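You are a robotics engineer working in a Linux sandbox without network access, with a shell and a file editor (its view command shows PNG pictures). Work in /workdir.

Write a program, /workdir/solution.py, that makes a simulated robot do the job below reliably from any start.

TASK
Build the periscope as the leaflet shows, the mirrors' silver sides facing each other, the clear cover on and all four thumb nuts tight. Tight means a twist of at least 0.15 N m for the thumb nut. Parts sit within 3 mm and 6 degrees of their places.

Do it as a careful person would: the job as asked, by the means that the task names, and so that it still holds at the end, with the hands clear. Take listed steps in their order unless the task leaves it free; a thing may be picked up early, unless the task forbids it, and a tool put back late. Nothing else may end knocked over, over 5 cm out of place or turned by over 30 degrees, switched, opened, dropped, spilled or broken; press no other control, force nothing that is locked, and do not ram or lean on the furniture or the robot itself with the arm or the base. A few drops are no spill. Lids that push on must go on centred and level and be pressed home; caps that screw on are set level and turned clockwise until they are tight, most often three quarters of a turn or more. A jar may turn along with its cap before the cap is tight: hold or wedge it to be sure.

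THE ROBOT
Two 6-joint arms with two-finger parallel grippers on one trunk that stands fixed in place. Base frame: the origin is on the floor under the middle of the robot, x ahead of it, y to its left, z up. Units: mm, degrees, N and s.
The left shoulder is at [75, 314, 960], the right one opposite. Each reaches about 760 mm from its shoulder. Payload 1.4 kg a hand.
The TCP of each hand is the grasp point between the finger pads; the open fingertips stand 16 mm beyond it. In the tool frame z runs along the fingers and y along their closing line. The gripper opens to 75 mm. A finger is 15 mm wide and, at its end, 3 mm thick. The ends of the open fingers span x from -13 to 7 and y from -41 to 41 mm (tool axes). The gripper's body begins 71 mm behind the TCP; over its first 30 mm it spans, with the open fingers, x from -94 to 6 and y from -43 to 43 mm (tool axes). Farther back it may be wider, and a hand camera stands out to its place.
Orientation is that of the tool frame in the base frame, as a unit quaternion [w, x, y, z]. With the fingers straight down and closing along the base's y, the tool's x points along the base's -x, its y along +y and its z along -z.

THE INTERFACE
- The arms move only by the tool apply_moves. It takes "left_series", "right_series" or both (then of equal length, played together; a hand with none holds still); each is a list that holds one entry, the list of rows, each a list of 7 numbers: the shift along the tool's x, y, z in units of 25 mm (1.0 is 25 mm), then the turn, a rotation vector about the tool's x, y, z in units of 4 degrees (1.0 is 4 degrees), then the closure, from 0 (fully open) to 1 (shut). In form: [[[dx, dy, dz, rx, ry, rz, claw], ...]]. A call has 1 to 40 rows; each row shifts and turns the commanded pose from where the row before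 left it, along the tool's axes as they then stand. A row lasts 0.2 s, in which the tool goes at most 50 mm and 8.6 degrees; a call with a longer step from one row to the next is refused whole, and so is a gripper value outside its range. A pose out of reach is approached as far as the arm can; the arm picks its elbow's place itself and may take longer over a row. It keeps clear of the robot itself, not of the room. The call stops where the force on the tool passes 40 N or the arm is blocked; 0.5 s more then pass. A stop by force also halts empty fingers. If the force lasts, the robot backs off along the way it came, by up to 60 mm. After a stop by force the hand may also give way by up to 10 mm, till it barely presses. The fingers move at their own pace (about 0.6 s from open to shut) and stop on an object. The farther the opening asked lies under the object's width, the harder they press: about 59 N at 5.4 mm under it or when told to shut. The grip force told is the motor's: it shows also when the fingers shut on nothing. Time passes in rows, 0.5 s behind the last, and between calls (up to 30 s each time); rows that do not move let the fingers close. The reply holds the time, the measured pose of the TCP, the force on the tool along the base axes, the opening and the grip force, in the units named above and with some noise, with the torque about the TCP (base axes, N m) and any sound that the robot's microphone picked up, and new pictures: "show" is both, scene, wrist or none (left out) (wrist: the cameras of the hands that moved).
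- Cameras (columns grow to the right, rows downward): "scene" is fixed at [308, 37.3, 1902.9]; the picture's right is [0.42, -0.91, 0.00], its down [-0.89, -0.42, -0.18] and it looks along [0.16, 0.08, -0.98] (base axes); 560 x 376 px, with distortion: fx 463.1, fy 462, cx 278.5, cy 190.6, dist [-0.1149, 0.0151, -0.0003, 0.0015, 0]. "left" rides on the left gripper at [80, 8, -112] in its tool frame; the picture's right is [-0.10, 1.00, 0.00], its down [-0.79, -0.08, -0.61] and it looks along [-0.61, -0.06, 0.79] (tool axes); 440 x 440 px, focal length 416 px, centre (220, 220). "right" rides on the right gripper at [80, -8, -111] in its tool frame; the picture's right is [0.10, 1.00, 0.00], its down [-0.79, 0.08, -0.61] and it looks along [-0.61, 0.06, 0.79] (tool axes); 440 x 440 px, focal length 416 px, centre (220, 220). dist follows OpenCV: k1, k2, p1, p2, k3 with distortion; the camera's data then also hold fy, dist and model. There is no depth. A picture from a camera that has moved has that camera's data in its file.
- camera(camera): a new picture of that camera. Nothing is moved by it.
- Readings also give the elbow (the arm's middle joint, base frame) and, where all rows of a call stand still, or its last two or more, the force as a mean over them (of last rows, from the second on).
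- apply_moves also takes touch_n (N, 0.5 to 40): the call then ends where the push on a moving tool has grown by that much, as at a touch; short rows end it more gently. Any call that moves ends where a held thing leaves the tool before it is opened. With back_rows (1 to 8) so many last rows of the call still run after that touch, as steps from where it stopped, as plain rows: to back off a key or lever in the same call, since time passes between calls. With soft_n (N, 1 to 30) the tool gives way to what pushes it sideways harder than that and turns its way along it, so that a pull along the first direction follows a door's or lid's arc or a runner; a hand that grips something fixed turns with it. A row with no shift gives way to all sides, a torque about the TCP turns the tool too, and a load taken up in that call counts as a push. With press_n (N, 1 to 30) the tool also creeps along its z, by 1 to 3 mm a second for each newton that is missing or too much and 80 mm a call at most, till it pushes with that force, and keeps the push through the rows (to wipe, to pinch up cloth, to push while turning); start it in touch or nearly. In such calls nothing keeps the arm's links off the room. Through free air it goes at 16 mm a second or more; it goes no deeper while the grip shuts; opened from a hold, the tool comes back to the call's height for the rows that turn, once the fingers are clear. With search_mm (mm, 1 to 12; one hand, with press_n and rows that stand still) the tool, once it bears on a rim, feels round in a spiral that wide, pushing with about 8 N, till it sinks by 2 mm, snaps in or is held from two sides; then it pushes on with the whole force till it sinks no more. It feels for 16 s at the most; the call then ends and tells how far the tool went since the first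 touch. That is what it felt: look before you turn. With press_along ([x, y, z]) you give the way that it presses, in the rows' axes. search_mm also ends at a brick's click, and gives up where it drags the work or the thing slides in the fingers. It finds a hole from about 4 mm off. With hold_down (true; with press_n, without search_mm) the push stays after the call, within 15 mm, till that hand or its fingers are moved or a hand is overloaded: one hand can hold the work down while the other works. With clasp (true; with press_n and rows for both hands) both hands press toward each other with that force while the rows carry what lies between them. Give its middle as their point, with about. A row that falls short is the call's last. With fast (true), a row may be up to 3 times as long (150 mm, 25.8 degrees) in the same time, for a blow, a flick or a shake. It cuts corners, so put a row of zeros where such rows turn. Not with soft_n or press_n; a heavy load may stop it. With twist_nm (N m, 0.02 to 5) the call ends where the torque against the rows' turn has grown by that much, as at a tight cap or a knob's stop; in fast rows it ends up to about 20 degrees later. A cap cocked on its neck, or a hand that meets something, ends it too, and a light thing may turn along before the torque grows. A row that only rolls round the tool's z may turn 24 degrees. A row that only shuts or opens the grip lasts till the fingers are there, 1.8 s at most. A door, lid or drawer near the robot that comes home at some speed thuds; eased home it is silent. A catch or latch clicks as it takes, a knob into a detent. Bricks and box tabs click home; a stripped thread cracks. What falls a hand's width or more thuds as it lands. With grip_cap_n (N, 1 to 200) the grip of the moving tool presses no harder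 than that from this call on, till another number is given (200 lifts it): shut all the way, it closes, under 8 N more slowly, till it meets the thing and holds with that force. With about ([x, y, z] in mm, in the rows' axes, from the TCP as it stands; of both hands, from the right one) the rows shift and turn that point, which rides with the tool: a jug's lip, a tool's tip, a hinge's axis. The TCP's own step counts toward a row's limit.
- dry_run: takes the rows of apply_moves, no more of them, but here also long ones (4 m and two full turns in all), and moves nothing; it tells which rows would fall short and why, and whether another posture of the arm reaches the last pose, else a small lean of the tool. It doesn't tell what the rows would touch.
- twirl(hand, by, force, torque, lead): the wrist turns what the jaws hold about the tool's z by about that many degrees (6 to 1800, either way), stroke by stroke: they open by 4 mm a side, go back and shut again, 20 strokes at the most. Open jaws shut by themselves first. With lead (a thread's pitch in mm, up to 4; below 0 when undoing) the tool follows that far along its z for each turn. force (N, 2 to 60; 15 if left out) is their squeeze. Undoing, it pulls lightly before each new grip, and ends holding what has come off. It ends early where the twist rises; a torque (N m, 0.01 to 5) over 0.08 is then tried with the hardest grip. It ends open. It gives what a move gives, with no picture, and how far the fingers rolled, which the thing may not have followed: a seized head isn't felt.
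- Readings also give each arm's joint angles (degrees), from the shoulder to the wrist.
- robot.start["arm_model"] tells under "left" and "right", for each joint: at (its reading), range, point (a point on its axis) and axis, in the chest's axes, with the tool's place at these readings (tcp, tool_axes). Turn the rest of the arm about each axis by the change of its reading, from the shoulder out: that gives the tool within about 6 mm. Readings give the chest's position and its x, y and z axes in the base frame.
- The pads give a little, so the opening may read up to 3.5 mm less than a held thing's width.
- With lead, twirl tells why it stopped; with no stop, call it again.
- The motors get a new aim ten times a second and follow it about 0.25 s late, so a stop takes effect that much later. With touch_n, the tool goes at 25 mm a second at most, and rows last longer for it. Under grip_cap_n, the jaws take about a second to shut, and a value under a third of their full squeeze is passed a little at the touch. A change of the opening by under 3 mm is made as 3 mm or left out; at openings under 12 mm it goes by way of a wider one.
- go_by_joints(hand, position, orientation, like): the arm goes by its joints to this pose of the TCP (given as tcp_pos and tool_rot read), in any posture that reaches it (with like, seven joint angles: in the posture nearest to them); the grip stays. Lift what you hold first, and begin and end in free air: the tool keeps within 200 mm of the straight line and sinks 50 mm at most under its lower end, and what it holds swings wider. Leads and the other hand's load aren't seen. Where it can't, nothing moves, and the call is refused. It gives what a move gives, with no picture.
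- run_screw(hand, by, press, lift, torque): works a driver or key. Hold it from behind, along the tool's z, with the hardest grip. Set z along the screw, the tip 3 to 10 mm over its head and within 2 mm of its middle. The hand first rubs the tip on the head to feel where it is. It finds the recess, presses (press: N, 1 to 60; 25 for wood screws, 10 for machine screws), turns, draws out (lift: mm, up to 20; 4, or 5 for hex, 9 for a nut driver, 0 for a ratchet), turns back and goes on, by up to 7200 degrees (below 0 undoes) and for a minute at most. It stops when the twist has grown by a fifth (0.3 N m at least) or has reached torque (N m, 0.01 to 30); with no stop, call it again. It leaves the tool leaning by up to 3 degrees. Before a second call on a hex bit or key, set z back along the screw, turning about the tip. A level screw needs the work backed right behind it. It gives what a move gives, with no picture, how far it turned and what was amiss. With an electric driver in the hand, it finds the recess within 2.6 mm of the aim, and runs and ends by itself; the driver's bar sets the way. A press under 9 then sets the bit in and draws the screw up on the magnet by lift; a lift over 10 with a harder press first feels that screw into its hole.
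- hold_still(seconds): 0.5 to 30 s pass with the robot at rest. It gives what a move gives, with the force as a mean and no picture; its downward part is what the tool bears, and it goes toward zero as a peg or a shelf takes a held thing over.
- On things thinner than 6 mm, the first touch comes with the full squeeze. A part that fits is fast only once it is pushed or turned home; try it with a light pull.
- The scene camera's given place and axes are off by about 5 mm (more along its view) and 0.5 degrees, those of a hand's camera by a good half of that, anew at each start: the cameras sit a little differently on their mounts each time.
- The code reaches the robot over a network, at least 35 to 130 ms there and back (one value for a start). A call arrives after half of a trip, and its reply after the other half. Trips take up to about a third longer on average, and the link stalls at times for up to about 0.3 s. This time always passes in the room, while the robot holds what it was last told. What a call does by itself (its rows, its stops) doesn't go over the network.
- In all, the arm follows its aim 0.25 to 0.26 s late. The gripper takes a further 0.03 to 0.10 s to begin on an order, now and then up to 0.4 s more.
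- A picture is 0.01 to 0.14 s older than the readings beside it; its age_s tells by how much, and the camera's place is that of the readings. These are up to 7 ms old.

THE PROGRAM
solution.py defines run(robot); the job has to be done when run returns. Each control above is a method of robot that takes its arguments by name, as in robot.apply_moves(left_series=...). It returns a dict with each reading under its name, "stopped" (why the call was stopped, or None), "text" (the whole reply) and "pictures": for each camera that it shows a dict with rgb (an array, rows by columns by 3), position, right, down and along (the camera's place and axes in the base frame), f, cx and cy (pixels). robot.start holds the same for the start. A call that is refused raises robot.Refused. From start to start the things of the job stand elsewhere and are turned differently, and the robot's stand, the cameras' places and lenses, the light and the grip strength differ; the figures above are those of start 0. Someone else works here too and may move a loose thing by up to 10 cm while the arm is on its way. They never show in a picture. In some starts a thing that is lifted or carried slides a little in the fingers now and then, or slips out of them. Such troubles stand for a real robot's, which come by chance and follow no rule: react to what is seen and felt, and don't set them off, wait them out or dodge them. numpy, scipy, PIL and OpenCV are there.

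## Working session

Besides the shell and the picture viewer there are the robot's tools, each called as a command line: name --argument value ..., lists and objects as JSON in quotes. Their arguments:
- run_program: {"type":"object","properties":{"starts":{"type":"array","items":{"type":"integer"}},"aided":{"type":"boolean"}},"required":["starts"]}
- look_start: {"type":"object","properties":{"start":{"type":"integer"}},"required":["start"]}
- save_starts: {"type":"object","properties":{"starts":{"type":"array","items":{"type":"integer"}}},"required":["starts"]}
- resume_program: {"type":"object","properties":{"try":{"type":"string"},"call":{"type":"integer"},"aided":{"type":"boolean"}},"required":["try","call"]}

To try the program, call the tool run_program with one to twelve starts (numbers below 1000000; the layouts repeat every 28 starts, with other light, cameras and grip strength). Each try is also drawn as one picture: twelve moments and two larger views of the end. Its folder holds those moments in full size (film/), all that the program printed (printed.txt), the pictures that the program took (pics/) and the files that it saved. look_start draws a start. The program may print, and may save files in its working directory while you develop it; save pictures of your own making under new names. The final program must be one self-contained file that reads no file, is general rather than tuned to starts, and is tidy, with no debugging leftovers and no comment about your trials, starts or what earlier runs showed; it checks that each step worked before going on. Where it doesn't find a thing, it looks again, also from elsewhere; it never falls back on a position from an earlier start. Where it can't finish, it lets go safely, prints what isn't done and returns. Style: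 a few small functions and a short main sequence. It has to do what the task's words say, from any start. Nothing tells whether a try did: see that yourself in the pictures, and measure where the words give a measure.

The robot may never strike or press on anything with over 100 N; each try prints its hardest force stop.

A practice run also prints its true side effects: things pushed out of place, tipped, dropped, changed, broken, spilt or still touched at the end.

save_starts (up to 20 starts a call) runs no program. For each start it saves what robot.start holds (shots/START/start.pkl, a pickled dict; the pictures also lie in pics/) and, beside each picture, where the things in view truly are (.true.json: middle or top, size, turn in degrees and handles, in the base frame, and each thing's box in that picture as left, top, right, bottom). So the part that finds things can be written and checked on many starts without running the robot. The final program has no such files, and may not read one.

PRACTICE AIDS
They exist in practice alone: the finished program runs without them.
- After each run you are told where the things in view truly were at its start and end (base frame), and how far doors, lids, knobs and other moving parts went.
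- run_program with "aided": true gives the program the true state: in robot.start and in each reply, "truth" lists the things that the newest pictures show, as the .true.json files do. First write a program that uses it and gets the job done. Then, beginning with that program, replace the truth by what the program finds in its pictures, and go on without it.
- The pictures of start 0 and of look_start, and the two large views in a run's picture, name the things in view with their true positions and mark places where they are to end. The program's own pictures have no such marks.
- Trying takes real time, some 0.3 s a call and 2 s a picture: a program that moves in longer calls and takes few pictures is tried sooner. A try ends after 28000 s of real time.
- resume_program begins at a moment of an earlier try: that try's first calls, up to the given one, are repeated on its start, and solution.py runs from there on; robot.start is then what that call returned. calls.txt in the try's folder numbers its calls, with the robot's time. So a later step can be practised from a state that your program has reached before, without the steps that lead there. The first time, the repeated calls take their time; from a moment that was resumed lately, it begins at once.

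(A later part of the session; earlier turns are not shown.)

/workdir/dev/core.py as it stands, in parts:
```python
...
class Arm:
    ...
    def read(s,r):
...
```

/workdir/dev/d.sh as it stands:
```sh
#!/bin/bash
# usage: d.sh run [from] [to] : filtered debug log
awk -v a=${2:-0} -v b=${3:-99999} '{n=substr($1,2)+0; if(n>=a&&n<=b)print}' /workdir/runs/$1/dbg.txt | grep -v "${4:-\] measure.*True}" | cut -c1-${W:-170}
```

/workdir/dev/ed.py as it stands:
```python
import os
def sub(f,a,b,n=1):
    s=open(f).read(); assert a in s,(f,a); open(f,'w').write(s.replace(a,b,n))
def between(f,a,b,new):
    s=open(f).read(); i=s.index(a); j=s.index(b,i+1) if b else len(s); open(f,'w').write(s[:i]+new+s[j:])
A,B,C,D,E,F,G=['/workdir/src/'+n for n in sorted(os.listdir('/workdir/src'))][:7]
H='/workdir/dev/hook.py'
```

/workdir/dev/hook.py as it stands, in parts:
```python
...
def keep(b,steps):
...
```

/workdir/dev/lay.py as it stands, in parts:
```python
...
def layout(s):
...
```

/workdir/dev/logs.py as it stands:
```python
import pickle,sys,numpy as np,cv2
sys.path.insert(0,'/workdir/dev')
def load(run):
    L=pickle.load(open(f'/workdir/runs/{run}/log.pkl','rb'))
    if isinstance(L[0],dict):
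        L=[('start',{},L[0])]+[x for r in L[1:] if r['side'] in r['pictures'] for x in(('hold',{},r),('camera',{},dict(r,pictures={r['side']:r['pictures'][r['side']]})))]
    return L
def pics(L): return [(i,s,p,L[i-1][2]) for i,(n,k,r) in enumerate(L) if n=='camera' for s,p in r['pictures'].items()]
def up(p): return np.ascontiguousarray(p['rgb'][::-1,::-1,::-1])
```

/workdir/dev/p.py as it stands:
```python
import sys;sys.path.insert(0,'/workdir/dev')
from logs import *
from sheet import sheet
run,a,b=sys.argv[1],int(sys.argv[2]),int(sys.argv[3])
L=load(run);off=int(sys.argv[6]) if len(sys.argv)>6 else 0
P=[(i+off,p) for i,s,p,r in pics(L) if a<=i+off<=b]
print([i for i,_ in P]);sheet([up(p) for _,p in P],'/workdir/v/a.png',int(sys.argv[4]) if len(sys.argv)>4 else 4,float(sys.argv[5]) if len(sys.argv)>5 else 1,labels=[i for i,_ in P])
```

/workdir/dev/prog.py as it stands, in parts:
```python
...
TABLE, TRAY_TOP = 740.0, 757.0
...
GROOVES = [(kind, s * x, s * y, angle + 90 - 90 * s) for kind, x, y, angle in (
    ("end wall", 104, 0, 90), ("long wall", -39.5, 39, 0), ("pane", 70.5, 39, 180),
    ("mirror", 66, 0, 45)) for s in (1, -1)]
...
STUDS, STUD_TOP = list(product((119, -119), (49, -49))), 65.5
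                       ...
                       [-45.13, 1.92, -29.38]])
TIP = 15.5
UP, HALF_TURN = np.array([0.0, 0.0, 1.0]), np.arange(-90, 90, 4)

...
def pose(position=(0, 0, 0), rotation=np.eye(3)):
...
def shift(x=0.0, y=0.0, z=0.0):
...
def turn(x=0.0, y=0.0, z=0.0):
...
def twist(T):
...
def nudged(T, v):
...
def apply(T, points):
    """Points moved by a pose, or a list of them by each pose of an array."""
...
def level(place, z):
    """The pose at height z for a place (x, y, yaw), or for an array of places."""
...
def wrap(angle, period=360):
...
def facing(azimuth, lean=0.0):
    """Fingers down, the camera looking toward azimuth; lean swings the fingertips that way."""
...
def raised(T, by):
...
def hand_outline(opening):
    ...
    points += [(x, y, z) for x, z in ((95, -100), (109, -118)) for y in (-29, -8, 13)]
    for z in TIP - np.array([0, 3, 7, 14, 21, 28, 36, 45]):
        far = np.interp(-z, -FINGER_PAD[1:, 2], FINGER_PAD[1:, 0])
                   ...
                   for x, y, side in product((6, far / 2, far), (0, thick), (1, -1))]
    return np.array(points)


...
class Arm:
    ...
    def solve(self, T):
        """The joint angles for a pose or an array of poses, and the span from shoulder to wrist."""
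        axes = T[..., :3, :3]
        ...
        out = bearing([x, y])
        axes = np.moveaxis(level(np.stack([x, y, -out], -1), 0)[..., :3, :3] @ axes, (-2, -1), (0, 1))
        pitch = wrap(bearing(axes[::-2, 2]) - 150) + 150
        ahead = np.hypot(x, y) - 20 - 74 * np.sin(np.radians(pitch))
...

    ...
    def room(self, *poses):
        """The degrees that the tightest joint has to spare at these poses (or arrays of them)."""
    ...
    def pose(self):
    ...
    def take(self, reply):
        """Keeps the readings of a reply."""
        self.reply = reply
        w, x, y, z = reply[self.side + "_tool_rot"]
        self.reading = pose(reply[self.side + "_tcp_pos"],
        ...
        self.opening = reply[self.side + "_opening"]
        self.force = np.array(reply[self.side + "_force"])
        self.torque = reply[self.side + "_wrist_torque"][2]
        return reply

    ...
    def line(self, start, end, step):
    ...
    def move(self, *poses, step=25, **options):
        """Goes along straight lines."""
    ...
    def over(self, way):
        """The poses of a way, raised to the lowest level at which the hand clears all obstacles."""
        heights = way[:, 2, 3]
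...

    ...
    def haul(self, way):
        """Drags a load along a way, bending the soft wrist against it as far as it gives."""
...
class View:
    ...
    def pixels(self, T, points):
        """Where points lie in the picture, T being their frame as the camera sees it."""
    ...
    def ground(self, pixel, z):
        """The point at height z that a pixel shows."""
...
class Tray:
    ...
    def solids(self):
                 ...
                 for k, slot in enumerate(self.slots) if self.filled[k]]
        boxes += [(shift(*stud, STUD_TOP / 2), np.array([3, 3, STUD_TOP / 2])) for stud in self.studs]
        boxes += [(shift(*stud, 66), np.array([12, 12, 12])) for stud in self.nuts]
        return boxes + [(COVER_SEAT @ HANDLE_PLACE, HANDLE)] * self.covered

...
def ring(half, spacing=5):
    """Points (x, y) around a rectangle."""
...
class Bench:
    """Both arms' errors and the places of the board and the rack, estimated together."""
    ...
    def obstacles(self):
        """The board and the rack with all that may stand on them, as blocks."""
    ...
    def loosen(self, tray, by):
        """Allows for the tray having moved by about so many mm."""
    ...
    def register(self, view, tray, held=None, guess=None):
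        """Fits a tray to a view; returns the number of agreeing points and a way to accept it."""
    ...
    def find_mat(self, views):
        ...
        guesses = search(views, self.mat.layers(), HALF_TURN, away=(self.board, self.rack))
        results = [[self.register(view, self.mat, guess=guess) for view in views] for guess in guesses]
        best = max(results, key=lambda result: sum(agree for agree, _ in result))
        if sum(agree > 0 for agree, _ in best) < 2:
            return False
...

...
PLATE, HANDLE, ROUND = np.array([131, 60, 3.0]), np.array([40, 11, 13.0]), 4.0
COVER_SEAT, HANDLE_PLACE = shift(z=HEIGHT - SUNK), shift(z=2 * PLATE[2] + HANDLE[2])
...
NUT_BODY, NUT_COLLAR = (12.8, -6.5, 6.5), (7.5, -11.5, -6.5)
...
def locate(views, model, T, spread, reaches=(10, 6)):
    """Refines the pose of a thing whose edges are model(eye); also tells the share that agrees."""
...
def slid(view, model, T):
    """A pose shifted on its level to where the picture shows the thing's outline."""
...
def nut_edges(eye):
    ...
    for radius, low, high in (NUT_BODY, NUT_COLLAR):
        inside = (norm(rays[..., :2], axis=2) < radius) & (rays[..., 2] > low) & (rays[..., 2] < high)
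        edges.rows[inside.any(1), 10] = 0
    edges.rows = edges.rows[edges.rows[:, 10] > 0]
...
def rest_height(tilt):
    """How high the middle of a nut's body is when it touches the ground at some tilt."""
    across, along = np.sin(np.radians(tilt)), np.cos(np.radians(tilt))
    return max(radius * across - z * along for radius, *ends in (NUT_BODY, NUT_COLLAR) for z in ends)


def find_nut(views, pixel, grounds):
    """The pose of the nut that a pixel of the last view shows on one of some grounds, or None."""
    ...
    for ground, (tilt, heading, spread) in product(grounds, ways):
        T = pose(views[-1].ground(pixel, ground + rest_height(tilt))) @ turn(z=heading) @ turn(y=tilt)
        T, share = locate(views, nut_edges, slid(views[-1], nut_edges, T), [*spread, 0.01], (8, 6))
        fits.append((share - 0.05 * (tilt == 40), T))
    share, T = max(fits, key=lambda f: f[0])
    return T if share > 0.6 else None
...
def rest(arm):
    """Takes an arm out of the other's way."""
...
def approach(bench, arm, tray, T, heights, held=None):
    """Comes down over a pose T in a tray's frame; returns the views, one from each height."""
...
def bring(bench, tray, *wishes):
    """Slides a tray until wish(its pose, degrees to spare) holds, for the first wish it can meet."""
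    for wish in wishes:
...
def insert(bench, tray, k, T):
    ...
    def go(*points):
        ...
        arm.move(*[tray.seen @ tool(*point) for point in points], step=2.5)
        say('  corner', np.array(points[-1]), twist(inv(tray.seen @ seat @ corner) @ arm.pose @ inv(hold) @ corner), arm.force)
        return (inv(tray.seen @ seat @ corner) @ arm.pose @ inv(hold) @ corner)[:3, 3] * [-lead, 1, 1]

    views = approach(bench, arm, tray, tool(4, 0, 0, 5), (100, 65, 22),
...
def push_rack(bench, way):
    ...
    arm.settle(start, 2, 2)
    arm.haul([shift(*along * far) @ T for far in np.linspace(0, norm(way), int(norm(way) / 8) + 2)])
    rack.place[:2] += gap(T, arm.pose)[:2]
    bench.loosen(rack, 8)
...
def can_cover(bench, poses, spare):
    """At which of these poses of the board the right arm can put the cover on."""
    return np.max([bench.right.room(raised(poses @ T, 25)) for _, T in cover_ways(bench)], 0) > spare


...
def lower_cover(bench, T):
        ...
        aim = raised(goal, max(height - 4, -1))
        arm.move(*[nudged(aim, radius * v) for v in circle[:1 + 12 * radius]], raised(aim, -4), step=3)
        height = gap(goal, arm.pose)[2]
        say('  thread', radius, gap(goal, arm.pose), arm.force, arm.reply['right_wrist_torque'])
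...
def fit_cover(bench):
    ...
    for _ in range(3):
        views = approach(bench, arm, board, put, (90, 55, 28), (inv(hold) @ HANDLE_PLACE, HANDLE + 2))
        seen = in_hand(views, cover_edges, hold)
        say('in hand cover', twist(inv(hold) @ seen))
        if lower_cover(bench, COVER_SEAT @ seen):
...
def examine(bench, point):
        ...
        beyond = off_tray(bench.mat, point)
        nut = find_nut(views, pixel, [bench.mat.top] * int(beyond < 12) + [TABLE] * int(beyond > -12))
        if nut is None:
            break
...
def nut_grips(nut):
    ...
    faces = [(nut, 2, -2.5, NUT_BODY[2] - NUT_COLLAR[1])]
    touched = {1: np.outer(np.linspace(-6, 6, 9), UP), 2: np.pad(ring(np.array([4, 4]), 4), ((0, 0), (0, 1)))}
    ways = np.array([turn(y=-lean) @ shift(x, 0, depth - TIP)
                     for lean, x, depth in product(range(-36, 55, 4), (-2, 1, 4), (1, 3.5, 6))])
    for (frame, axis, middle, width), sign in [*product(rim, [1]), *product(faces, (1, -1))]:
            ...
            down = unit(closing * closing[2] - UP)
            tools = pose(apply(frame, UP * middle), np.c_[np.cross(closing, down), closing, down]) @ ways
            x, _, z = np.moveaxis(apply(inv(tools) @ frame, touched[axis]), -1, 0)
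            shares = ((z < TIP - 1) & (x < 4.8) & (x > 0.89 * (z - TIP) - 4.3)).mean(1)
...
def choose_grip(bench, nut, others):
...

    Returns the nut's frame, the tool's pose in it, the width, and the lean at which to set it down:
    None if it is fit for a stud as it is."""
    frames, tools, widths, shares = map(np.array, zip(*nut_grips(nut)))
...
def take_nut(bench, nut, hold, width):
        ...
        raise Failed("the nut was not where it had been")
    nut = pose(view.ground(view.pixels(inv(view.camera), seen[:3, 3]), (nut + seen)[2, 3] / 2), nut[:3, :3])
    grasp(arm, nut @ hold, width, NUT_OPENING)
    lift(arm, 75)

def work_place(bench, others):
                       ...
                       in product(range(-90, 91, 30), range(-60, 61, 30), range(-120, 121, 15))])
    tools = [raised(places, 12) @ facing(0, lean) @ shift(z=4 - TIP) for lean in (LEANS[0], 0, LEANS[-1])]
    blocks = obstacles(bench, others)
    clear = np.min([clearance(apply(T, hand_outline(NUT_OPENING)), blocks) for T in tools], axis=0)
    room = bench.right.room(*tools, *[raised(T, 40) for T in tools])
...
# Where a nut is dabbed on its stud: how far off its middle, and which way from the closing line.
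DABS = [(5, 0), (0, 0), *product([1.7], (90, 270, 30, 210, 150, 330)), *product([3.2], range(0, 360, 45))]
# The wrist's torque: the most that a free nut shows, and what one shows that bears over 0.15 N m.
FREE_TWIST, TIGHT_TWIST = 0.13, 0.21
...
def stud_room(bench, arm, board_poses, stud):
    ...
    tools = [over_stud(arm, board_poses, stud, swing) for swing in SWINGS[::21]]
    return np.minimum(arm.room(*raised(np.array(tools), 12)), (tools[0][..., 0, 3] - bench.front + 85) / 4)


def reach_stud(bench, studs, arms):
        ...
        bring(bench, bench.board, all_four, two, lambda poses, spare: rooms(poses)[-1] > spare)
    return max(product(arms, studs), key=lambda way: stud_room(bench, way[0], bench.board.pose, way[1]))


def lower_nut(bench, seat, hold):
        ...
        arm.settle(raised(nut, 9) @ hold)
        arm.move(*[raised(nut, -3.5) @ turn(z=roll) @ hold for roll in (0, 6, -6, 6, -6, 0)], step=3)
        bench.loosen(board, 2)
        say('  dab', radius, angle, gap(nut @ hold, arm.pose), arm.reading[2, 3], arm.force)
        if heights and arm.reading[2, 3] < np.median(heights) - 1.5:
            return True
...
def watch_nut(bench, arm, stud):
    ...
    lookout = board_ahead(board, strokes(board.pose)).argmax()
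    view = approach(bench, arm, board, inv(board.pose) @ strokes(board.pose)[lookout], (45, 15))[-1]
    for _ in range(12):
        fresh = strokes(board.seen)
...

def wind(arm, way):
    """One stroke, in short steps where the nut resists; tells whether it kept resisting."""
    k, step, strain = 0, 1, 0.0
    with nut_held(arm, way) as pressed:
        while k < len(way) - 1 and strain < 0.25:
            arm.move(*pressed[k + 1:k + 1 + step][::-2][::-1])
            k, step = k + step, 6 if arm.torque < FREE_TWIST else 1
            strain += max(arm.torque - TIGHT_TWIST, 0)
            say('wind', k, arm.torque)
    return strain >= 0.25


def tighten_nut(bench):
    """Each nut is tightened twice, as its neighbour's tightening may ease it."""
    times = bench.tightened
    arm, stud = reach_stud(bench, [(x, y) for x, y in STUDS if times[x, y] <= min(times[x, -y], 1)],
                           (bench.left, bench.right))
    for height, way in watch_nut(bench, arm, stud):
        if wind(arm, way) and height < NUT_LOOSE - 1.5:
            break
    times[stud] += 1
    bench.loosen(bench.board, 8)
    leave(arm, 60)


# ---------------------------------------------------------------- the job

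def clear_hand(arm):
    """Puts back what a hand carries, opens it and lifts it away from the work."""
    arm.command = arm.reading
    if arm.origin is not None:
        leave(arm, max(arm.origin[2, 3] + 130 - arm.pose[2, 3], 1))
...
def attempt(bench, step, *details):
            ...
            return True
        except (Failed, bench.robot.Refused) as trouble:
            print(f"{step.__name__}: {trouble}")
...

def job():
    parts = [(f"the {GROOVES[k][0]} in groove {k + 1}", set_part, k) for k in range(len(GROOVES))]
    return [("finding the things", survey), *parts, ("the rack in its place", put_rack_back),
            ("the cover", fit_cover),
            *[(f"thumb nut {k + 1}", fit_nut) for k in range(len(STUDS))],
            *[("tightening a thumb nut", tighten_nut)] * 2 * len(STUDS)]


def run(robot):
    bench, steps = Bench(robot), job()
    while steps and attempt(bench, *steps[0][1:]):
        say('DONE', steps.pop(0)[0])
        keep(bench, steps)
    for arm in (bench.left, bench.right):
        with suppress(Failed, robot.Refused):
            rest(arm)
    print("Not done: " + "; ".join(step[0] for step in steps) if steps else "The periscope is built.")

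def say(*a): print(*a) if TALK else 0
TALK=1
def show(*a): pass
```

```bash
cd /workdir; awk '($1>=612 && $1<=621)' runs/017_start10/calls2.txt | cut -c1-170;  W=200 dev/d.sh 017_start10 590 700 "measure\|estimate" | head -24; awk '($1>=1392 && $1<=1398)' runs/016_start1/calls2.txt | cut -c1-170; awk '($1>=385 && $1<=403)' runs/018_start43/calls2.txt | cut -c1-130; python dev/p.py 018_start43 388 403 3 1
```

```text
612 812.9 apply_moves r {'grip_cap_n': 200} [367.7, -46.7, 831.7] F [-3.5, -1.4, 0.3] M [-0.02, -0.04, 0.0] op 36.0 0.0  
613 817.8 apply_moves r {} [369.1, -45.3, 834.4] F [4.0, 4.0, -2.0] M [0.05, 0.04, -0.07] op 36.0 0.2  
614 819.4 apply_moves r {'grip_cap_n': 25} [369.3, -45.3, 835.4] F [-1.2, -1.4, -0.2] M [0.02, 0.01, -0.01] op 24.8 20.8  
615 824.4 apply_moves r {'twist_nm': 0.2} [367.7, -47.2, 831.9] F [-3.6, -5.8, 0.4] M [0.36, -0.28, 0.07] op 24.5 25.5  
616 825.9 apply_moves r {'grip_cap_n': 200} [368.0, -47.6, 832.1] F [-0.1, 0.1, 0.7] M [0.01, 0.02, 0.03] op 35.7 0.0  
617 830.9 apply_moves r {} [369.5, -46.0, 834.1] F [3.1, 1.4, -0.5] M [0.02, 0.01, -0.03] op 35.7 0.1  
618 832.5 apply_moves r {'grip_cap_n': 25} [368.6, -45.0, 834.2] F [-3.1, -4.0, 0.2] M [0.1, -0.15, 0.0] op 25.2 26.1  
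619 837.4 apply_moves r {'twist_nm': 0.2} [366.9, -46.4, 830.9] F [3.9, 2.4, 2.5] M [0.04, 0.05, 0.07] op 25.2 25.7  
620 838.6 apply_moves r {'grip_cap_n': 200} [367.9, -45.5, 831.6] F [-3.4, -1.3, -1.2] M [0.01, 0.0, 0.03] op 36.0 0.0  
621 843.6 apply_moves r {} [369.6, -44.8, 833.9] F [4.1, 2.3, -0.9] M [0.02, -0.01, -0.03] op 36.0 0.1  
[591] nut height [-119.02  -49.67   69.94] 0.76 [368.33 -44.23] [448.53  56.66  28.94]
[593] stroke 21 [ 0.8  -1.56 -3.7  -0.32  0.24  0.55] 25.2 [-0.05, -0.06, 0.03] [3.9 1.1 2.5]
[597] stroke 21 [-0.2  -0.95 -3.4  -0.3   0.35  0.66] 25.2 [0.23, -0.16, 0.04] [-4.3 -4.6  0.8]
[601] stroke 21 [ 0.26 -0.78 -2.78 -0.2  -0.14  0.08] 24.5 [-0.03, 0.07, 0.05] [-0.5 -1.1  0.4]
[605] stroke 21 [-0.49 -0.35 -3.78 -0.27  0.46  0.18] 25.2 [-0.03, 0.05, 0.04] [3.8 2.  3.8]
[609] nut height [-118.87  -49.6    68.05] 0.7297297297297297 [367.47 -43.29] [447.82  57.38  28.79]
[611] stroke 21 [-0.36 -0.03 -3.5  -0.12  0.53  0.44] 24.8 [0.07, 0.01, 0.06] [4.3 1.2 1.4]
[615] stroke 21 [ 0.32 -0.44 -3.01 -0.18  0.31  0.33] 24.5 [0.36, -0.28, 0.07] [-3.6 -5.8  0.4]
[619] stroke 21 [-0.48  0.37 -3.99 -0.07  0.28  0.44] 25.2 [0.04, 0.05, 0.07] [3.9 2.4 2.5]
[623] nut height [-118.86  -49.69   67.17] 0.7333333333333333 [367.56 -42.75] [447.87  57.93  28.74]
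[628] stroke 21 [ 0.12 -2.64 -1.32 -0.52 -0.07  0.59] 24.8 [0.07, 0.03, 0.06] [ 4.7  2.4 -0.1]
[632] nut height [-119.24  -49.35   66.18] 0.7571428571428571 [363.74 -40.6 ] [446.11  58.81  27.94]
[634] DONE thumb nut 1
[634] TIME 581.3 864.3 real 1444 cpu 29
[634] route board 20 [446.11  58.81  27.94] [426.11  -1.19 -86.06]
[649] grasp l [-0.42  0.19  0.18  0.07 -0.08 -0.12] 21.8
[682] spots [(array([ 518., -395.,  762.]), 3), (array([ 564., -351.,  762.]), 5), (array([ 703., -515.,  750.]), 4), (array([ 705., -475.,  750.]), 7), (array([ 716., -423.,  750.]), 5), (array([ 403
[688] find_nut (array([ 519.74, -393.42,  762.26]), array([-0.,  0.,  1.]))
[688] grip tilt 0 [ 519.74 -393.42  762.26] az -20 lean -0 side -0 room 8.5 clear 4.3 share 0.89 cost 0.00 w 26 None
[692] nut again [-0.23 -1.76  0.04  0.25 -0.22  0.  ] 0.9864864864864865
[697] grasp r [-0.01 -0.25 -0.68 -0.06  0.26 -0.26] 24.8
385 520.1 apply_moves l {} [364.5, 289.1, 834.4] F [0.7, 0.9, 2.7] M [-0.02, 0.02, -0.05] op 44.9 0.1  
388 522.6 apply_moves l {} [364.8, 288.6, 826.3] F [0.1, 0.6, 1.9] M [-0.01, 0.0, 0.0] op 29.9 0.0  
389 523.6 apply_moves l {} [366.0, 288.2, 811.9] F [-1.0, 0.4, 2.6] M [0.0, 0.0, -0.04] op 29.9 0.1  
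390 524.3 apply_moves l {} [365.0, 289.7, 810.2] F [-2.8, 1.3, 1.1] M [-0.01, 0.02, -0.03] op 29.9 0.1  
391 525.3 apply_moves l {} [364.3, 289.4, 798.4] F [1.7, 0.1, 1.7] M [0.0, 0.08, 0.02] op 29.9 0.0  
392 526.4 apply_moves l {'grip_cap_n': 200} [365.0, 290.1, 797.8] F [-2.0, 0.3, 1.0] M [-0.01, -0.01, 0.02] op 7.0 53.7  
393 527.4 apply_moves l {} [364.8, 291.3, 805.1] F [-0.4, -1.1, -3.3] M [-0.02, -0.05, 0.03] op 7.0 53.8  
394 529.0 apply_moves l {} [365.9, 290.8, 889.8] F [1.9, -0.3, -1.5] M [0.0, -0.04, -0.05] op 7.0 54.3  
395 531.6 apply_moves l {} [450.9, 143.9, 902.6] F [1.8, -0.3, 0.4] M [0.0, 0.02, -0.02] op 7.0 54.0  
398 534.0 apply_moves l {} [449.2, 146.4, 870.4] F [-0.3, 0.3, 0.1] M [0.01, 0.03, 0.01] op 7.0 53.5  
401 536.3 apply_moves l {} [451.0, 148.0, 827.7] F [0.0, 0.2, 0.3] M [0.06, 0.07, 0.02] op 7.0 54.9  
[397, 400, 403]
```

View /workdir/v/a.png

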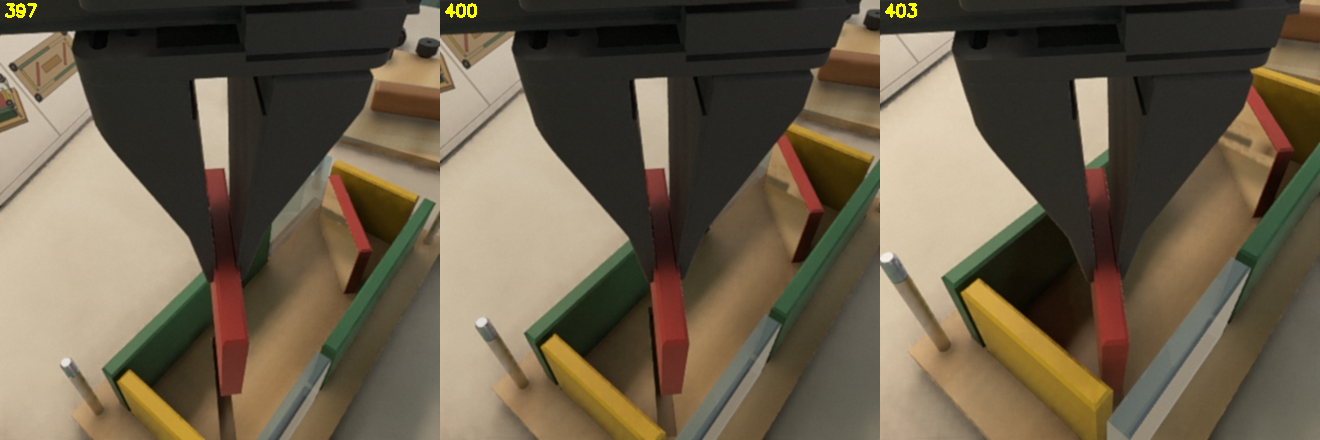

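```bash
cd /workdir; awk '($1>=612 && $1<=620)' runs/016_start1/calls2.txt | cut -c1-200;  W=200 dev/d.sh 016_start1 600 700 "measure\|estimate" | head -14; grep -h "in hand" runs/016_start1/dbg.txt | cut -c1-90
```

```text
612 757.5 apply_moves r {} [398.5, -391.3, 770.0] F [0.7, -0.1, 0.0] M [0.02, 0.08, -0.02] op 39.8 0.1  
613 758.8 apply_moves r {'grip_cap_n': 200} [398.8, -391.6, 769.3] F [0.4, -0.2, 0.7] M [-0.04, 0.01, 0.01] op 24.3 54.9  
614 759.7 apply_moves r {} [398.9, -391.2, 778.0] F [2.2, -2.8, -2.3] M [-0.01, -0.03, 0.0] op 24.3 54.8  
615 761.3 apply_moves r {} [399.9, -393.2, 837.0] F [3.2, -2.5, -1.6] M [-0.03, 0.01, 0.01] op 24.3 55.1  
616 767.3 apply_moves r {} [406.9, -181.1, 829.2] F [2.9, 2.3, -1.4] M [0.06, 0.07, -0.03] op 24.1 55.3  
617 768.8 apply_moves r {} [407.3, -180.6, 789.0] F [0.0, 0.4, 2.1] M [-0.01, 0.04, 0.0] op 0.0 41.8 stopped in row 6 (right hand): the held thing left the tool; the commanded pose is now the measured
618 769.8 apply_moves l {'grip_cap_n': 200} [202.5, 462.2, 992.2] F [0.6, -0.1, 0.2] M [-0.01, -0.02, 0.0] op 74.5 0.0  
619 771.0 apply_moves r {'grip_cap_n': 200} [407.2, -180.4, 789.0] F [0.1, 0.2, -0.5] M [0.02, -0.03, 0.0] op 13.9 0.0  
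620 772.5 apply_moves r {} [406.9, -180.2, 904.4] F [0.5, -0.2, -2.0] M [-0.02, -0.02, 0.03] op 13.9 0.0  
[603] find_nut (array([ 403.47, -380.89,  752.63]), array([ 0., -1.,  0.]))
[603] grip tilt 90 [ 403.47 -380.89  752.63] az -90 lean -36 side 0 room 28.2 clear 5.3 share 1.00 cost 1.24 w 26 44
[607] nut again [-3.34 -2.42  0.1  -0.19  0.    0.39] 0.9705882352941176
[613] grasp r [ 0.03  0.24 -0.67  0.16 -0.03 -0.18] 24.3
[615] work place [ 415.68 -179.8   752.  ] -59.99999999999999 18.77443137370463 39.97083610280604
[617] FAILED fit_nut () the right hand lost what it carried
[627] find_nut (array([ 489.09, -379.24,  745.87]), array([ 0., -0., -1.]))
[627] grip tilt 180 [ 489.09 -379.24  745.87] az -130 lean -36 side 0 room 12.9 clear 4.3 share 0.56 cost 2.28 w 26 44
[631] nut again [-0.12 -2.32 -1.05  1.93 -1.04  0.01] 0.9390243902439024
[641] grasp r [ 0.45 -0.84 -0.5   0.23  0.27 -0.26] 24.3
[643] work place [ 415.66 -179.64  752.  ] -59.99999999999999 18.776409537056324 40.039155132889675
[648] set down [ 1.38 -0.7   0.9  -0.37 -0.31  0.05] [0.5 4.5 7. ]
[656] find_nut (array([ 415.62, -176.66,  764.66]), array([ 0.51, -0.86,  0.  ]))
[656] grip tilt 90 [ 415.62 -176.66  764.66] az -59 lean -36 side -0 room 24.4 clear 5.3 share 1.00 cost 1.25 w 26 44
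[104] in hand end wall [-1.96  0.04 -1.3   0.04  0.16  0.01]
[123] in hand end wall [-1.9   0.01 -1.36  0.06  0.12  0.01]
[142] in hand end wall [-1.98  0.03 -1.4   0.07  0.32  0.03]
[183] in hand end wall [ 1.17  0.05  2.15 -0.04  0.99  0.03]
[201] in hand end wall [ 1.36  0.1   1.93 -0.03  2.17  0.05]
[216] in hand end wall [ 3.7   0.22  0.4  -0.1   4.34  0.08]
[250] in hand long wall [-0.46 -0.05 -1.05  0.06 -0.19 -0.07]
[364] in hand long wall [-1.32 -0.14 -3.02  0.03  0.09 -0.08]
[402] in hand pane [0.44 0.03 0.94 0.06 0.81 0.07]
[440] in hand pane [ 0.07  0.    1.3  -0.06  0.93  0.04]
[475] in hand mirror [-2.09  0.07  2.16 -0.1   0.18  0.06]
[508] in hand mirror [-0.25  0.09  1.58  0.06  0.41  0.04]
[524] in hand mirror [ 1.41  0.21  0.76 -0.06  3.48  0.1 ]
[567] in hand cover [ 1.46  0.02  0.33 -0.1   0.1  -0.08]
[702] in hand nut [ 0.4   0.   -0.79  0.02  1.29  0.  ]
[914] in hand nut [ 1.44 -0.02 -0.57 -0.01  0.72 -0.  ]
[1028] in hand nut [ 1.77  0.    0.49 -0.02  0.18  0.  ]
[1163] in hand nut [ 2.53 -0.11 -2.85  0.    2.02  0.  ]
```

```bash
cd /workdir; cat > /tmp/ed2.py <<'E'
import sys;sys.path.insert(0,'/workdir/dev')
from ed import *
between(A,'    for z in TIP - np.array([0, 3','    return np.array(points)','''    for z, far, thick in FINGER_SECTIONS:
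        points += [(x, side * (opening / 2 + y), z)
                   for x, y, side in product((6, far / 2, far), (0, thick), (1, -1))]
''')
sub(A,'TIP = 15.5\n','''# Cuts through a finger: tool z, how far it reaches along the tool's x, and its thickness.
FINGER_SECTIONS = [(15.5, -5.3, 2.8), (12.5, -8, 3.2), (8.5, -11.4, 3.9), (1.5, -17.6, 5.1),
                   (-5.5, -24, 6.3), (-12.5, -30, 7.7), (-20.5, -37, 11), (-29.5, -45, 15),
                   (-40, -64, 19), (-50, -83, 23), (-61, -94, 28)]
TIP = 15.5
''')
sub(A,'''        axes = np.moveaxis(level(np.stack([x, y, -out], -1), 0)[..., :3, :3] @ axes, (-2, -1), (0, 1))
''','''        axes = level(np.stack([x, y, -out], -1), 0)[..., :3, :3] @ axes
        axes = np.moveaxis(axes, (-2, -1), (0, 1))
''')
sub(A,'''"""The joint angles for a pose or an array of poses, and the span from shoulder to wrist."""''','''"""The joint angles for a pose or an array of them, and the span from shoulder to wrist."""''')
sub(A,'''"""The poses of a way, raised to the lowest level at which the hand clears all obstacles."""''','''"""The poses of a way, raised until the hand clears all obstacles."""''')
sub(A,'''        self.force = np.array(reply[self.side + "_force"])
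''','''        self.force = np.array(reply[self.side + "_force"])  # dev
''')
sub(A,'''        self.reply = reply
''','''        self.reply = reply  # dev
''')
sub(B,'''        boxes += [(shift(*stud, STUD_TOP / 2), np.array([3, 3, STUD_TOP / 2])) for stud in self.studs]
''','''        boxes += [(shift(*stud, STUD_TOP / 2), np.r_[3, 3, STUD_TOP / 2]) for stud in self.studs]
''')
sub(B,'''        results = [[self.register(view, self.mat, guess=guess) for view in views] for guess in guesses]
''','''        results = [[self.register(view, self.mat, guess=guess) for view in views]
                   for guess in guesses]
''')
sub(C,'''        inside = (norm(rays[..., :2], axis=2) < radius) & (rays[..., 2] > low) & (rays[..., 2] < high)
''','''        heights = rays[..., 2]
        inside = (norm(rays[..., :2], axis=2) < radius) & (heights > low) & (heights < high)
''')
sub(C,'''    return max(radius * across - z * along for radius, *ends in (NUT_BODY, NUT_COLLAR) for z in ends)
''','''    return max(radius * across - z * along
               for radius, *ends in (NUT_BODY, NUT_COLLAR) for z in ends)
''')
sub(C,'''        T = pose(views[-1].ground(pixel, ground + rest_height(tilt))) @ turn(z=heading) @ turn(y=tilt)
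        T, share = locate(views, nut_edges, slid(views[-1], nut_edges, T), [*spread, 0.01], (8, 6))
''','''        T = pose(views[-1].ground(pixel, ground + rest_height(tilt)))
        T = slid(views[-1], nut_edges, T @ turn(z=heading) @ turn(y=tilt))
        T, share = locate(views, nut_edges, T, [*spread, 0.01], (8, 6))
''')
sub(D,'''"""Slides a tray until wish(its pose, degrees to spare) holds, for the first wish it can meet."""''','''"""Slides a tray until wish(its pose, degrees to spare) holds, for the first one that can."""''')
sub(E,'''        say('  corner', np.array(points[-1]), twist(inv(tray.seen @ seat @ corner) @ arm.pose @ inv(hold) @ corner), arm.force)
        return (inv(tray.seen @ seat @ corner) @ arm.pose @ inv(hold) @ corner)[:3, 3] * [-lead, 1, 1]
''','''        reached = inv(tray.seen @ seat @ corner) @ arm.pose @ inv(hold) @ corner
        say('  corner', np.array(points[-1]), twist(reached), arm.force)
        return reached[:3, 3] * [-lead, 1, 1]
''')
sub(E,'''    arm.haul([shift(*along * far) @ T for far in np.linspace(0, norm(way), int(norm(way) / 8) + 2)])
''','''    arm.haul(arm.line(T, shift(*way) @ T, 8))
''')
sub(E,'''    return np.max([bench.right.room(raised(poses @ T, 25)) for _, T in cover_ways(bench)], 0) > spare
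''','''    rooms = [bench.right.room(raised(poses @ T, 25)) for _, T in cover_ways(bench)]
    return np.max(rooms, 0) > spare
''')
sub(E,'''        arm.move(*[nudged(aim, radius * v) for v in circle[:1 + 12 * radius]], raised(aim, -4), step=3)
''','''        stir = [nudged(aim, radius * v) for v in circle] if radius else [aim]
        arm.move(*stir, raised(aim, -4), step=3)
''')
sub(E,'''        views = approach(bench, arm, board, put, (90, 55, 28), (inv(hold) @ HANDLE_PLACE, HANDLE + 2))
''','''        views = approach(bench, arm, board, put, (90, 55, 28),
                         (inv(hold) @ HANDLE_PLACE, HANDLE + 2))
''')
sub(F,'''        nut = find_nut(views, pixel, [bench.mat.top] * int(beyond < 12) + [TABLE] * int(beyond > -12))
''','''        grounds = [bench.mat.top] * int(beyond < 12) + [TABLE] * int(beyond > -12)
        nut = find_nut(views, pixel, grounds)
''')
between(F,'    touched = {1:','    ways = np.array([turn(y=-lean)','''    touched = {1: np.outer(np.linspace(-6, 6, 9), UP),
               2: np.pad(ring(np.array([4, 4]), 4), ((0, 0), (0, 1)))}
''')
sub(F,'''            tools = pose(apply(frame, UP * middle), np.c_[np.cross(closing, down), closing, down]) @ ways
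''','''            axes = np.c_[np.cross(closing, down), closing, down]
            tools = pose(apply(frame, UP * middle), axes) @ ways
''')
sub(F,'''    Returns the nut's frame, the tool's pose in it, the width, and the lean at which to set it down:
    None if it is fit for a stud as it is."""''','''    Returns the nut's frame, the tool's pose in it, the width, and the lean at which to set it
    down: None if it is fit for a stud as it is."""''')
sub(F,'''    nut = pose(view.ground(view.pixels(inv(view.camera), seen[:3, 3]), (nut + seen)[2, 3] / 2), nut[:3, :3])
    grasp(arm, nut @ hold, width, NUT_OPENING)
''','''    middle = view.ground(view.pixels(inv(view.camera), seen[:3, 3]), (nut + seen)[2, 3] / 2)
    grasp(arm, pose(middle, nut[:3, :3]) @ hold, width, NUT_OPENING)
''')
sub(F,'''    tools = [raised(places, 12) @ facing(0, lean) @ shift(z=4 - TIP) for lean in (LEANS[0], 0, LEANS[-1])]
''','''    tools = [raised(places, 12) @ facing(0, lean) @ shift(z=4 - TIP)
             for lean in (LEANS[0], 0, LEANS[-1])]
''')
sub(F,'''DABS = [(5, 0), (0, 0), *product([1.7], (90, 270, 30, 210, 150, 330)), *product([3.2], range(0, 360, 45))]
''','''DABS = [(5, 0), (0, 0), *product([1.7], (270, 90, 210, 30, 330, 150)),
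        *product([3.2], range(0, 360, 45))]
''')
sub(F,'''    return np.minimum(arm.room(*raised(np.array(tools), 12)), (tools[0][..., 0, 3] - bench.front + 85) / 4)
''','''    inside = tools[0][..., 0, 3] - bench.front + 85
    return np.minimum(arm.room(*raised(np.array(tools), 12)), inside / 4)
''')
sub(F,'''    return max(product(arms, studs), key=lambda way: stud_room(bench, way[0], bench.board.pose, way[1]))
''','''    return max(product(arms, studs),
               key=lambda way: stud_room(bench, way[0], bench.board.pose, way[1]))
''')
sub(F,'''        arm.move(*[raised(nut, -3.5) @ turn(z=roll) @ hold for roll in (0, 6, -6, 6, -6, 0)], step=3)
''','''        wiggle = [raised(nut, -3.5) @ turn(z=roll) @ hold for roll in (0, 6, -6, 6, -6, 0)]
        arm.move(*wiggle, step=3)
''')
sub(F,'np.median(heights) - 1.5','np.median(heights) - 2')
sub(F,'''    view = approach(bench, arm, board, inv(board.pose) @ strokes(board.pose)[lookout], (45, 15))[-1]
''','''    *_, view = approach(bench, arm, board, inv(board.pose) @ strokes(board.pose)[lookout], (45, 15))
''')
between(F,'def wind(',None,'''def wind(arm, way):
    """One stroke, in short steps where the nut resists.  Returns the torque of the last steps if
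    it kept resisting, or else None."""
    k, step, torques = 0, 1, []
    with nut_held(arm, way) as pressed:
        while k < len(way) - 1 and excess(torques) < 0.25:
            arm.move(*pressed[k + 1:k + 1 + step][::-2][::-1])
            k, step = k + step, 6 if arm.torque < FREE_TWIST else 1
            torques.append(arm.torque)
            say('wind', k, arm.torque)
    return np.mean(sorted(torques)[-3:]) if excess(torques) >= 0.25 else None


def excess(torques):
    return sum(max(torque - TIGHT_TWIST, 0) for torque in torques)


def tighten_nut(bench):
    """Each nut is tightened twice, as its neighbour's tightening may ease it."""
    times = bench.tightened
    due = [(x, y) for x, y in STUDS if times[x, y] <= min(times[x, -y], 1)]
    arm, stud = reach_stud(bench, due, (bench.left, bench.right))
    for height, way in watch_nut(bench, arm, stud):
        torque = wind(arm, way)
        if torque and height < NUT_LOOSE - 1.5:
            break
    print(f"nut {STUDS.index(stud) + 1}: {torque:.2f} N m at the wrist")
    times[stud] += 1
    bench.loosen(bench.board, 8)
    leave(arm, 60)
''')
sub(F,'''Returns the torque of the last steps if
    it kept resisting, or else None."""''','''Returns the highest torques' mean if it
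    kept resisting, or else None."""''')
sub(G,"except (Failed, bench.robot.Refused) as trouble:","except (Failed, ValueError, bench.robot.Refused) as trouble:")
between(G,'def job():',None,'''def job():
    """The steps in the leaflet's order: what each is to bring about, its function and details."""
    parts = [(f"the {GROOVES[k][0]} in groove {k + 1}", set_part, k) for k in range(len(GROOVES))]
    return [("finding the things", survey), *parts, ("the rack in its place", put_rack_back),
            ("the cover", fit_cover),
            *[(f"thumb nut {k + 1}", fit_nut) for k in range(len(STUDS))],
            *[("tightening the thumb nuts", tighten_nut)] * 2 * len(STUDS)]


def run(robot):
    bench, steps = Bench(robot), job()
    while steps and attempt(bench, *steps[0][1:]):
        say('DONE', steps[0][0])
        del steps[0]
        keep(bench, steps)
    for arm in (bench.left, bench.right):
        with suppress(Failed, robot.Refused):
            rest(arm)
    undone = "; ".join(dict.fromkeys(step[0] for step in steps))
    print(f"Not done: {undone}." if steps else "The periscope is built.")
''')
E
python /tmp/ed2.py; cat > dev/build.py <<'E'
import sys,glob,re
src=''.join(open(f).read() for f in sorted(glob.glob('/workdir/src/*.py')))
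open('/workdir/dev/prog.py','w').write(src+'\ndef say(*a): print(*a) if TALK else 0\nTALK=1\ndef show(*a): pass\n')
if len(sys.argv)>1:
    src+='\n\n'+open('/workdir/dev/hook.py').read()
    for f in sys.argv[1:]:
        if f!='dev': src+='\n\n'+open(f).read()
else:
    src=''.join(l for l in src.splitlines(True) if not re.match(r'\s*(say|show|keep)\(',l) and not l.rstrip().endswith('# dev'))
open('/workdir/solution.py','w').write(src)
E
python dev/build.py; awk 'length>100{print FILENAME":"NR": "$0}' solution.py; grep -n "say(\|show(\|keep(\|\.force\|\.reply" solution.py; wc solution.py
cat > dev/k4.py <<'E'
from replay import *
out=[];P.say=lambda *a:out.append(a)
for s in map(int,sys.argv[1:]):
    r=R();r.start=pickle.load(open(f'/workdir/shots/{s}/start.pkl','rb'));b=Bench(r);L=lay.layout(s)
    for tray,n,o in ((b.rack,'rack',90),(b.mat,'cover board',90)):
        t=lay.get(L,n)[0];tray.place[:]=*t['centre'][:2],wrap(t['yaw']+o,180);tray.seen=tray.pose
    N=lay.get(L,'thumb nut');line=f'{s}'
    for t in N:
        tilt=t['tilt'];c=np.array(t['centre'],float);res=[]
        for az in ((0,) if tilt<5 or tilt>175 else (t['yaw'],t['yaw']+90,t['yaw']+180,t['yaw']+270)):
            T=pose(c)@turn(z=az)@turn(y=tilt)@shift(z=2.5)
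            try: choose_grip(b,T,[np.array(o['centre'],float) for o in N if o is not t]);ok=''
            except Failed: ok='FAIL'
            v=out[-1][4].split();res.append((min(float(v[1]),float(v[3])),ok))
        line+=' | t%d %.1f%s'%(tilt,*min(res))
    print(line,flush=True)
E
cd dev; (python k4.py $(seq 0 13) & python k4.py $(seq 14 27); wait); python k3.py 0 | tail -3
```

```text
 1940 11262 87791 solution.py
14 | t0 5.5 | t0 5.5 | t0 3.6 | t0 2.2
0 | t0 5.5 | t180 2.7 | t26 3.3 | t0 4.3
15 | t0 4.0 | t90 2.2 | t0 5.5 | t0 5.5
1 | t180 2.7 | t90 2.9 | t180 2.9 | t90 0.5
16 | t0 4.2 | t0 5.5 | t90 2.6 | t0 4.4
2 | t0 5.5 | t0 5.5 | t180 3.0 | t180 2.7
17 | t0 5.5 | t0 5.5 | t0 5.5 | t0 3.5
3 | t0 5.5 | t90 2.9 | t0 5.5 | t0 4.0
18 | t90 4.1 | t90 2.9 | t0 5.5 | t51 2.7
4 | t0 5.5 | t0 5.5 | t0 3.5 | t0 3.5
19 | t0 4.4 | t0 5.5 | t90 1.6 | t90 0.8
5 | t0 5.5 | t0 5.5
20 | t0 5.5 | t0 5.5 | t0 4.0 | t50 2.7
6 | t0 5.0 | t0 5.5 | t0 5.5 | t90 4.0
21 | t0 3.6 | t0 5.5 | t0 3.6 | t0 5.1
7 | t0 3.6 | t0 5.5 | t0 5.5 | t90 3.2
22 | t0 5.5 | t90 3.5 | t0 4.4 | t0 4.3
8 | t53 3.1 | t42 3.0 | t0 4.9 | t0 4.5
23 | t0 4.1 | t0 5.5 | t90 2.9 | t0 5.5
9 | t90 3.8 | t180 2.7 | t180 2.7 | t0 4.3
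24 | t0 5.5 | t180 2.7 | t0 5.5 | t51 3.1
10 | t0 5.5 | t0 5.5 | t0 4.9 | t49 3.2
25 | t0 4.5 | t0 5.5 | t42 2.9 | t90 0.9
11 | t0 4.4 | t0 5.5 | t0 3.6 | t52 1.7
26 | t0 5.5 | t0 4.4 | t0 4.1 | t90 0.0
12 | t0 5.5 | t0 5.5 | t90 0.9 | t180 2.7
27 | t51 2.9 | t0 5.5 | t0 5.1 | t0 4.3
13 | t180 2.7 | t0 4.7 | t0 5.4 | t0 4.0
{(119, 49): 2, (119, -49): 2, (-119, 49): 1, (-119, -49): 2} 361 2684
nut 3: 0.30 N m at the wrist
{(119, 49): 2, (119, -49): 2, (-119, 49): 2, (-119, -49): 2} 375 2738
```

```bash
cd /workdir; python dev/build.py dev; cp -r src /tmp/src_020
```

```text
(no output)
```

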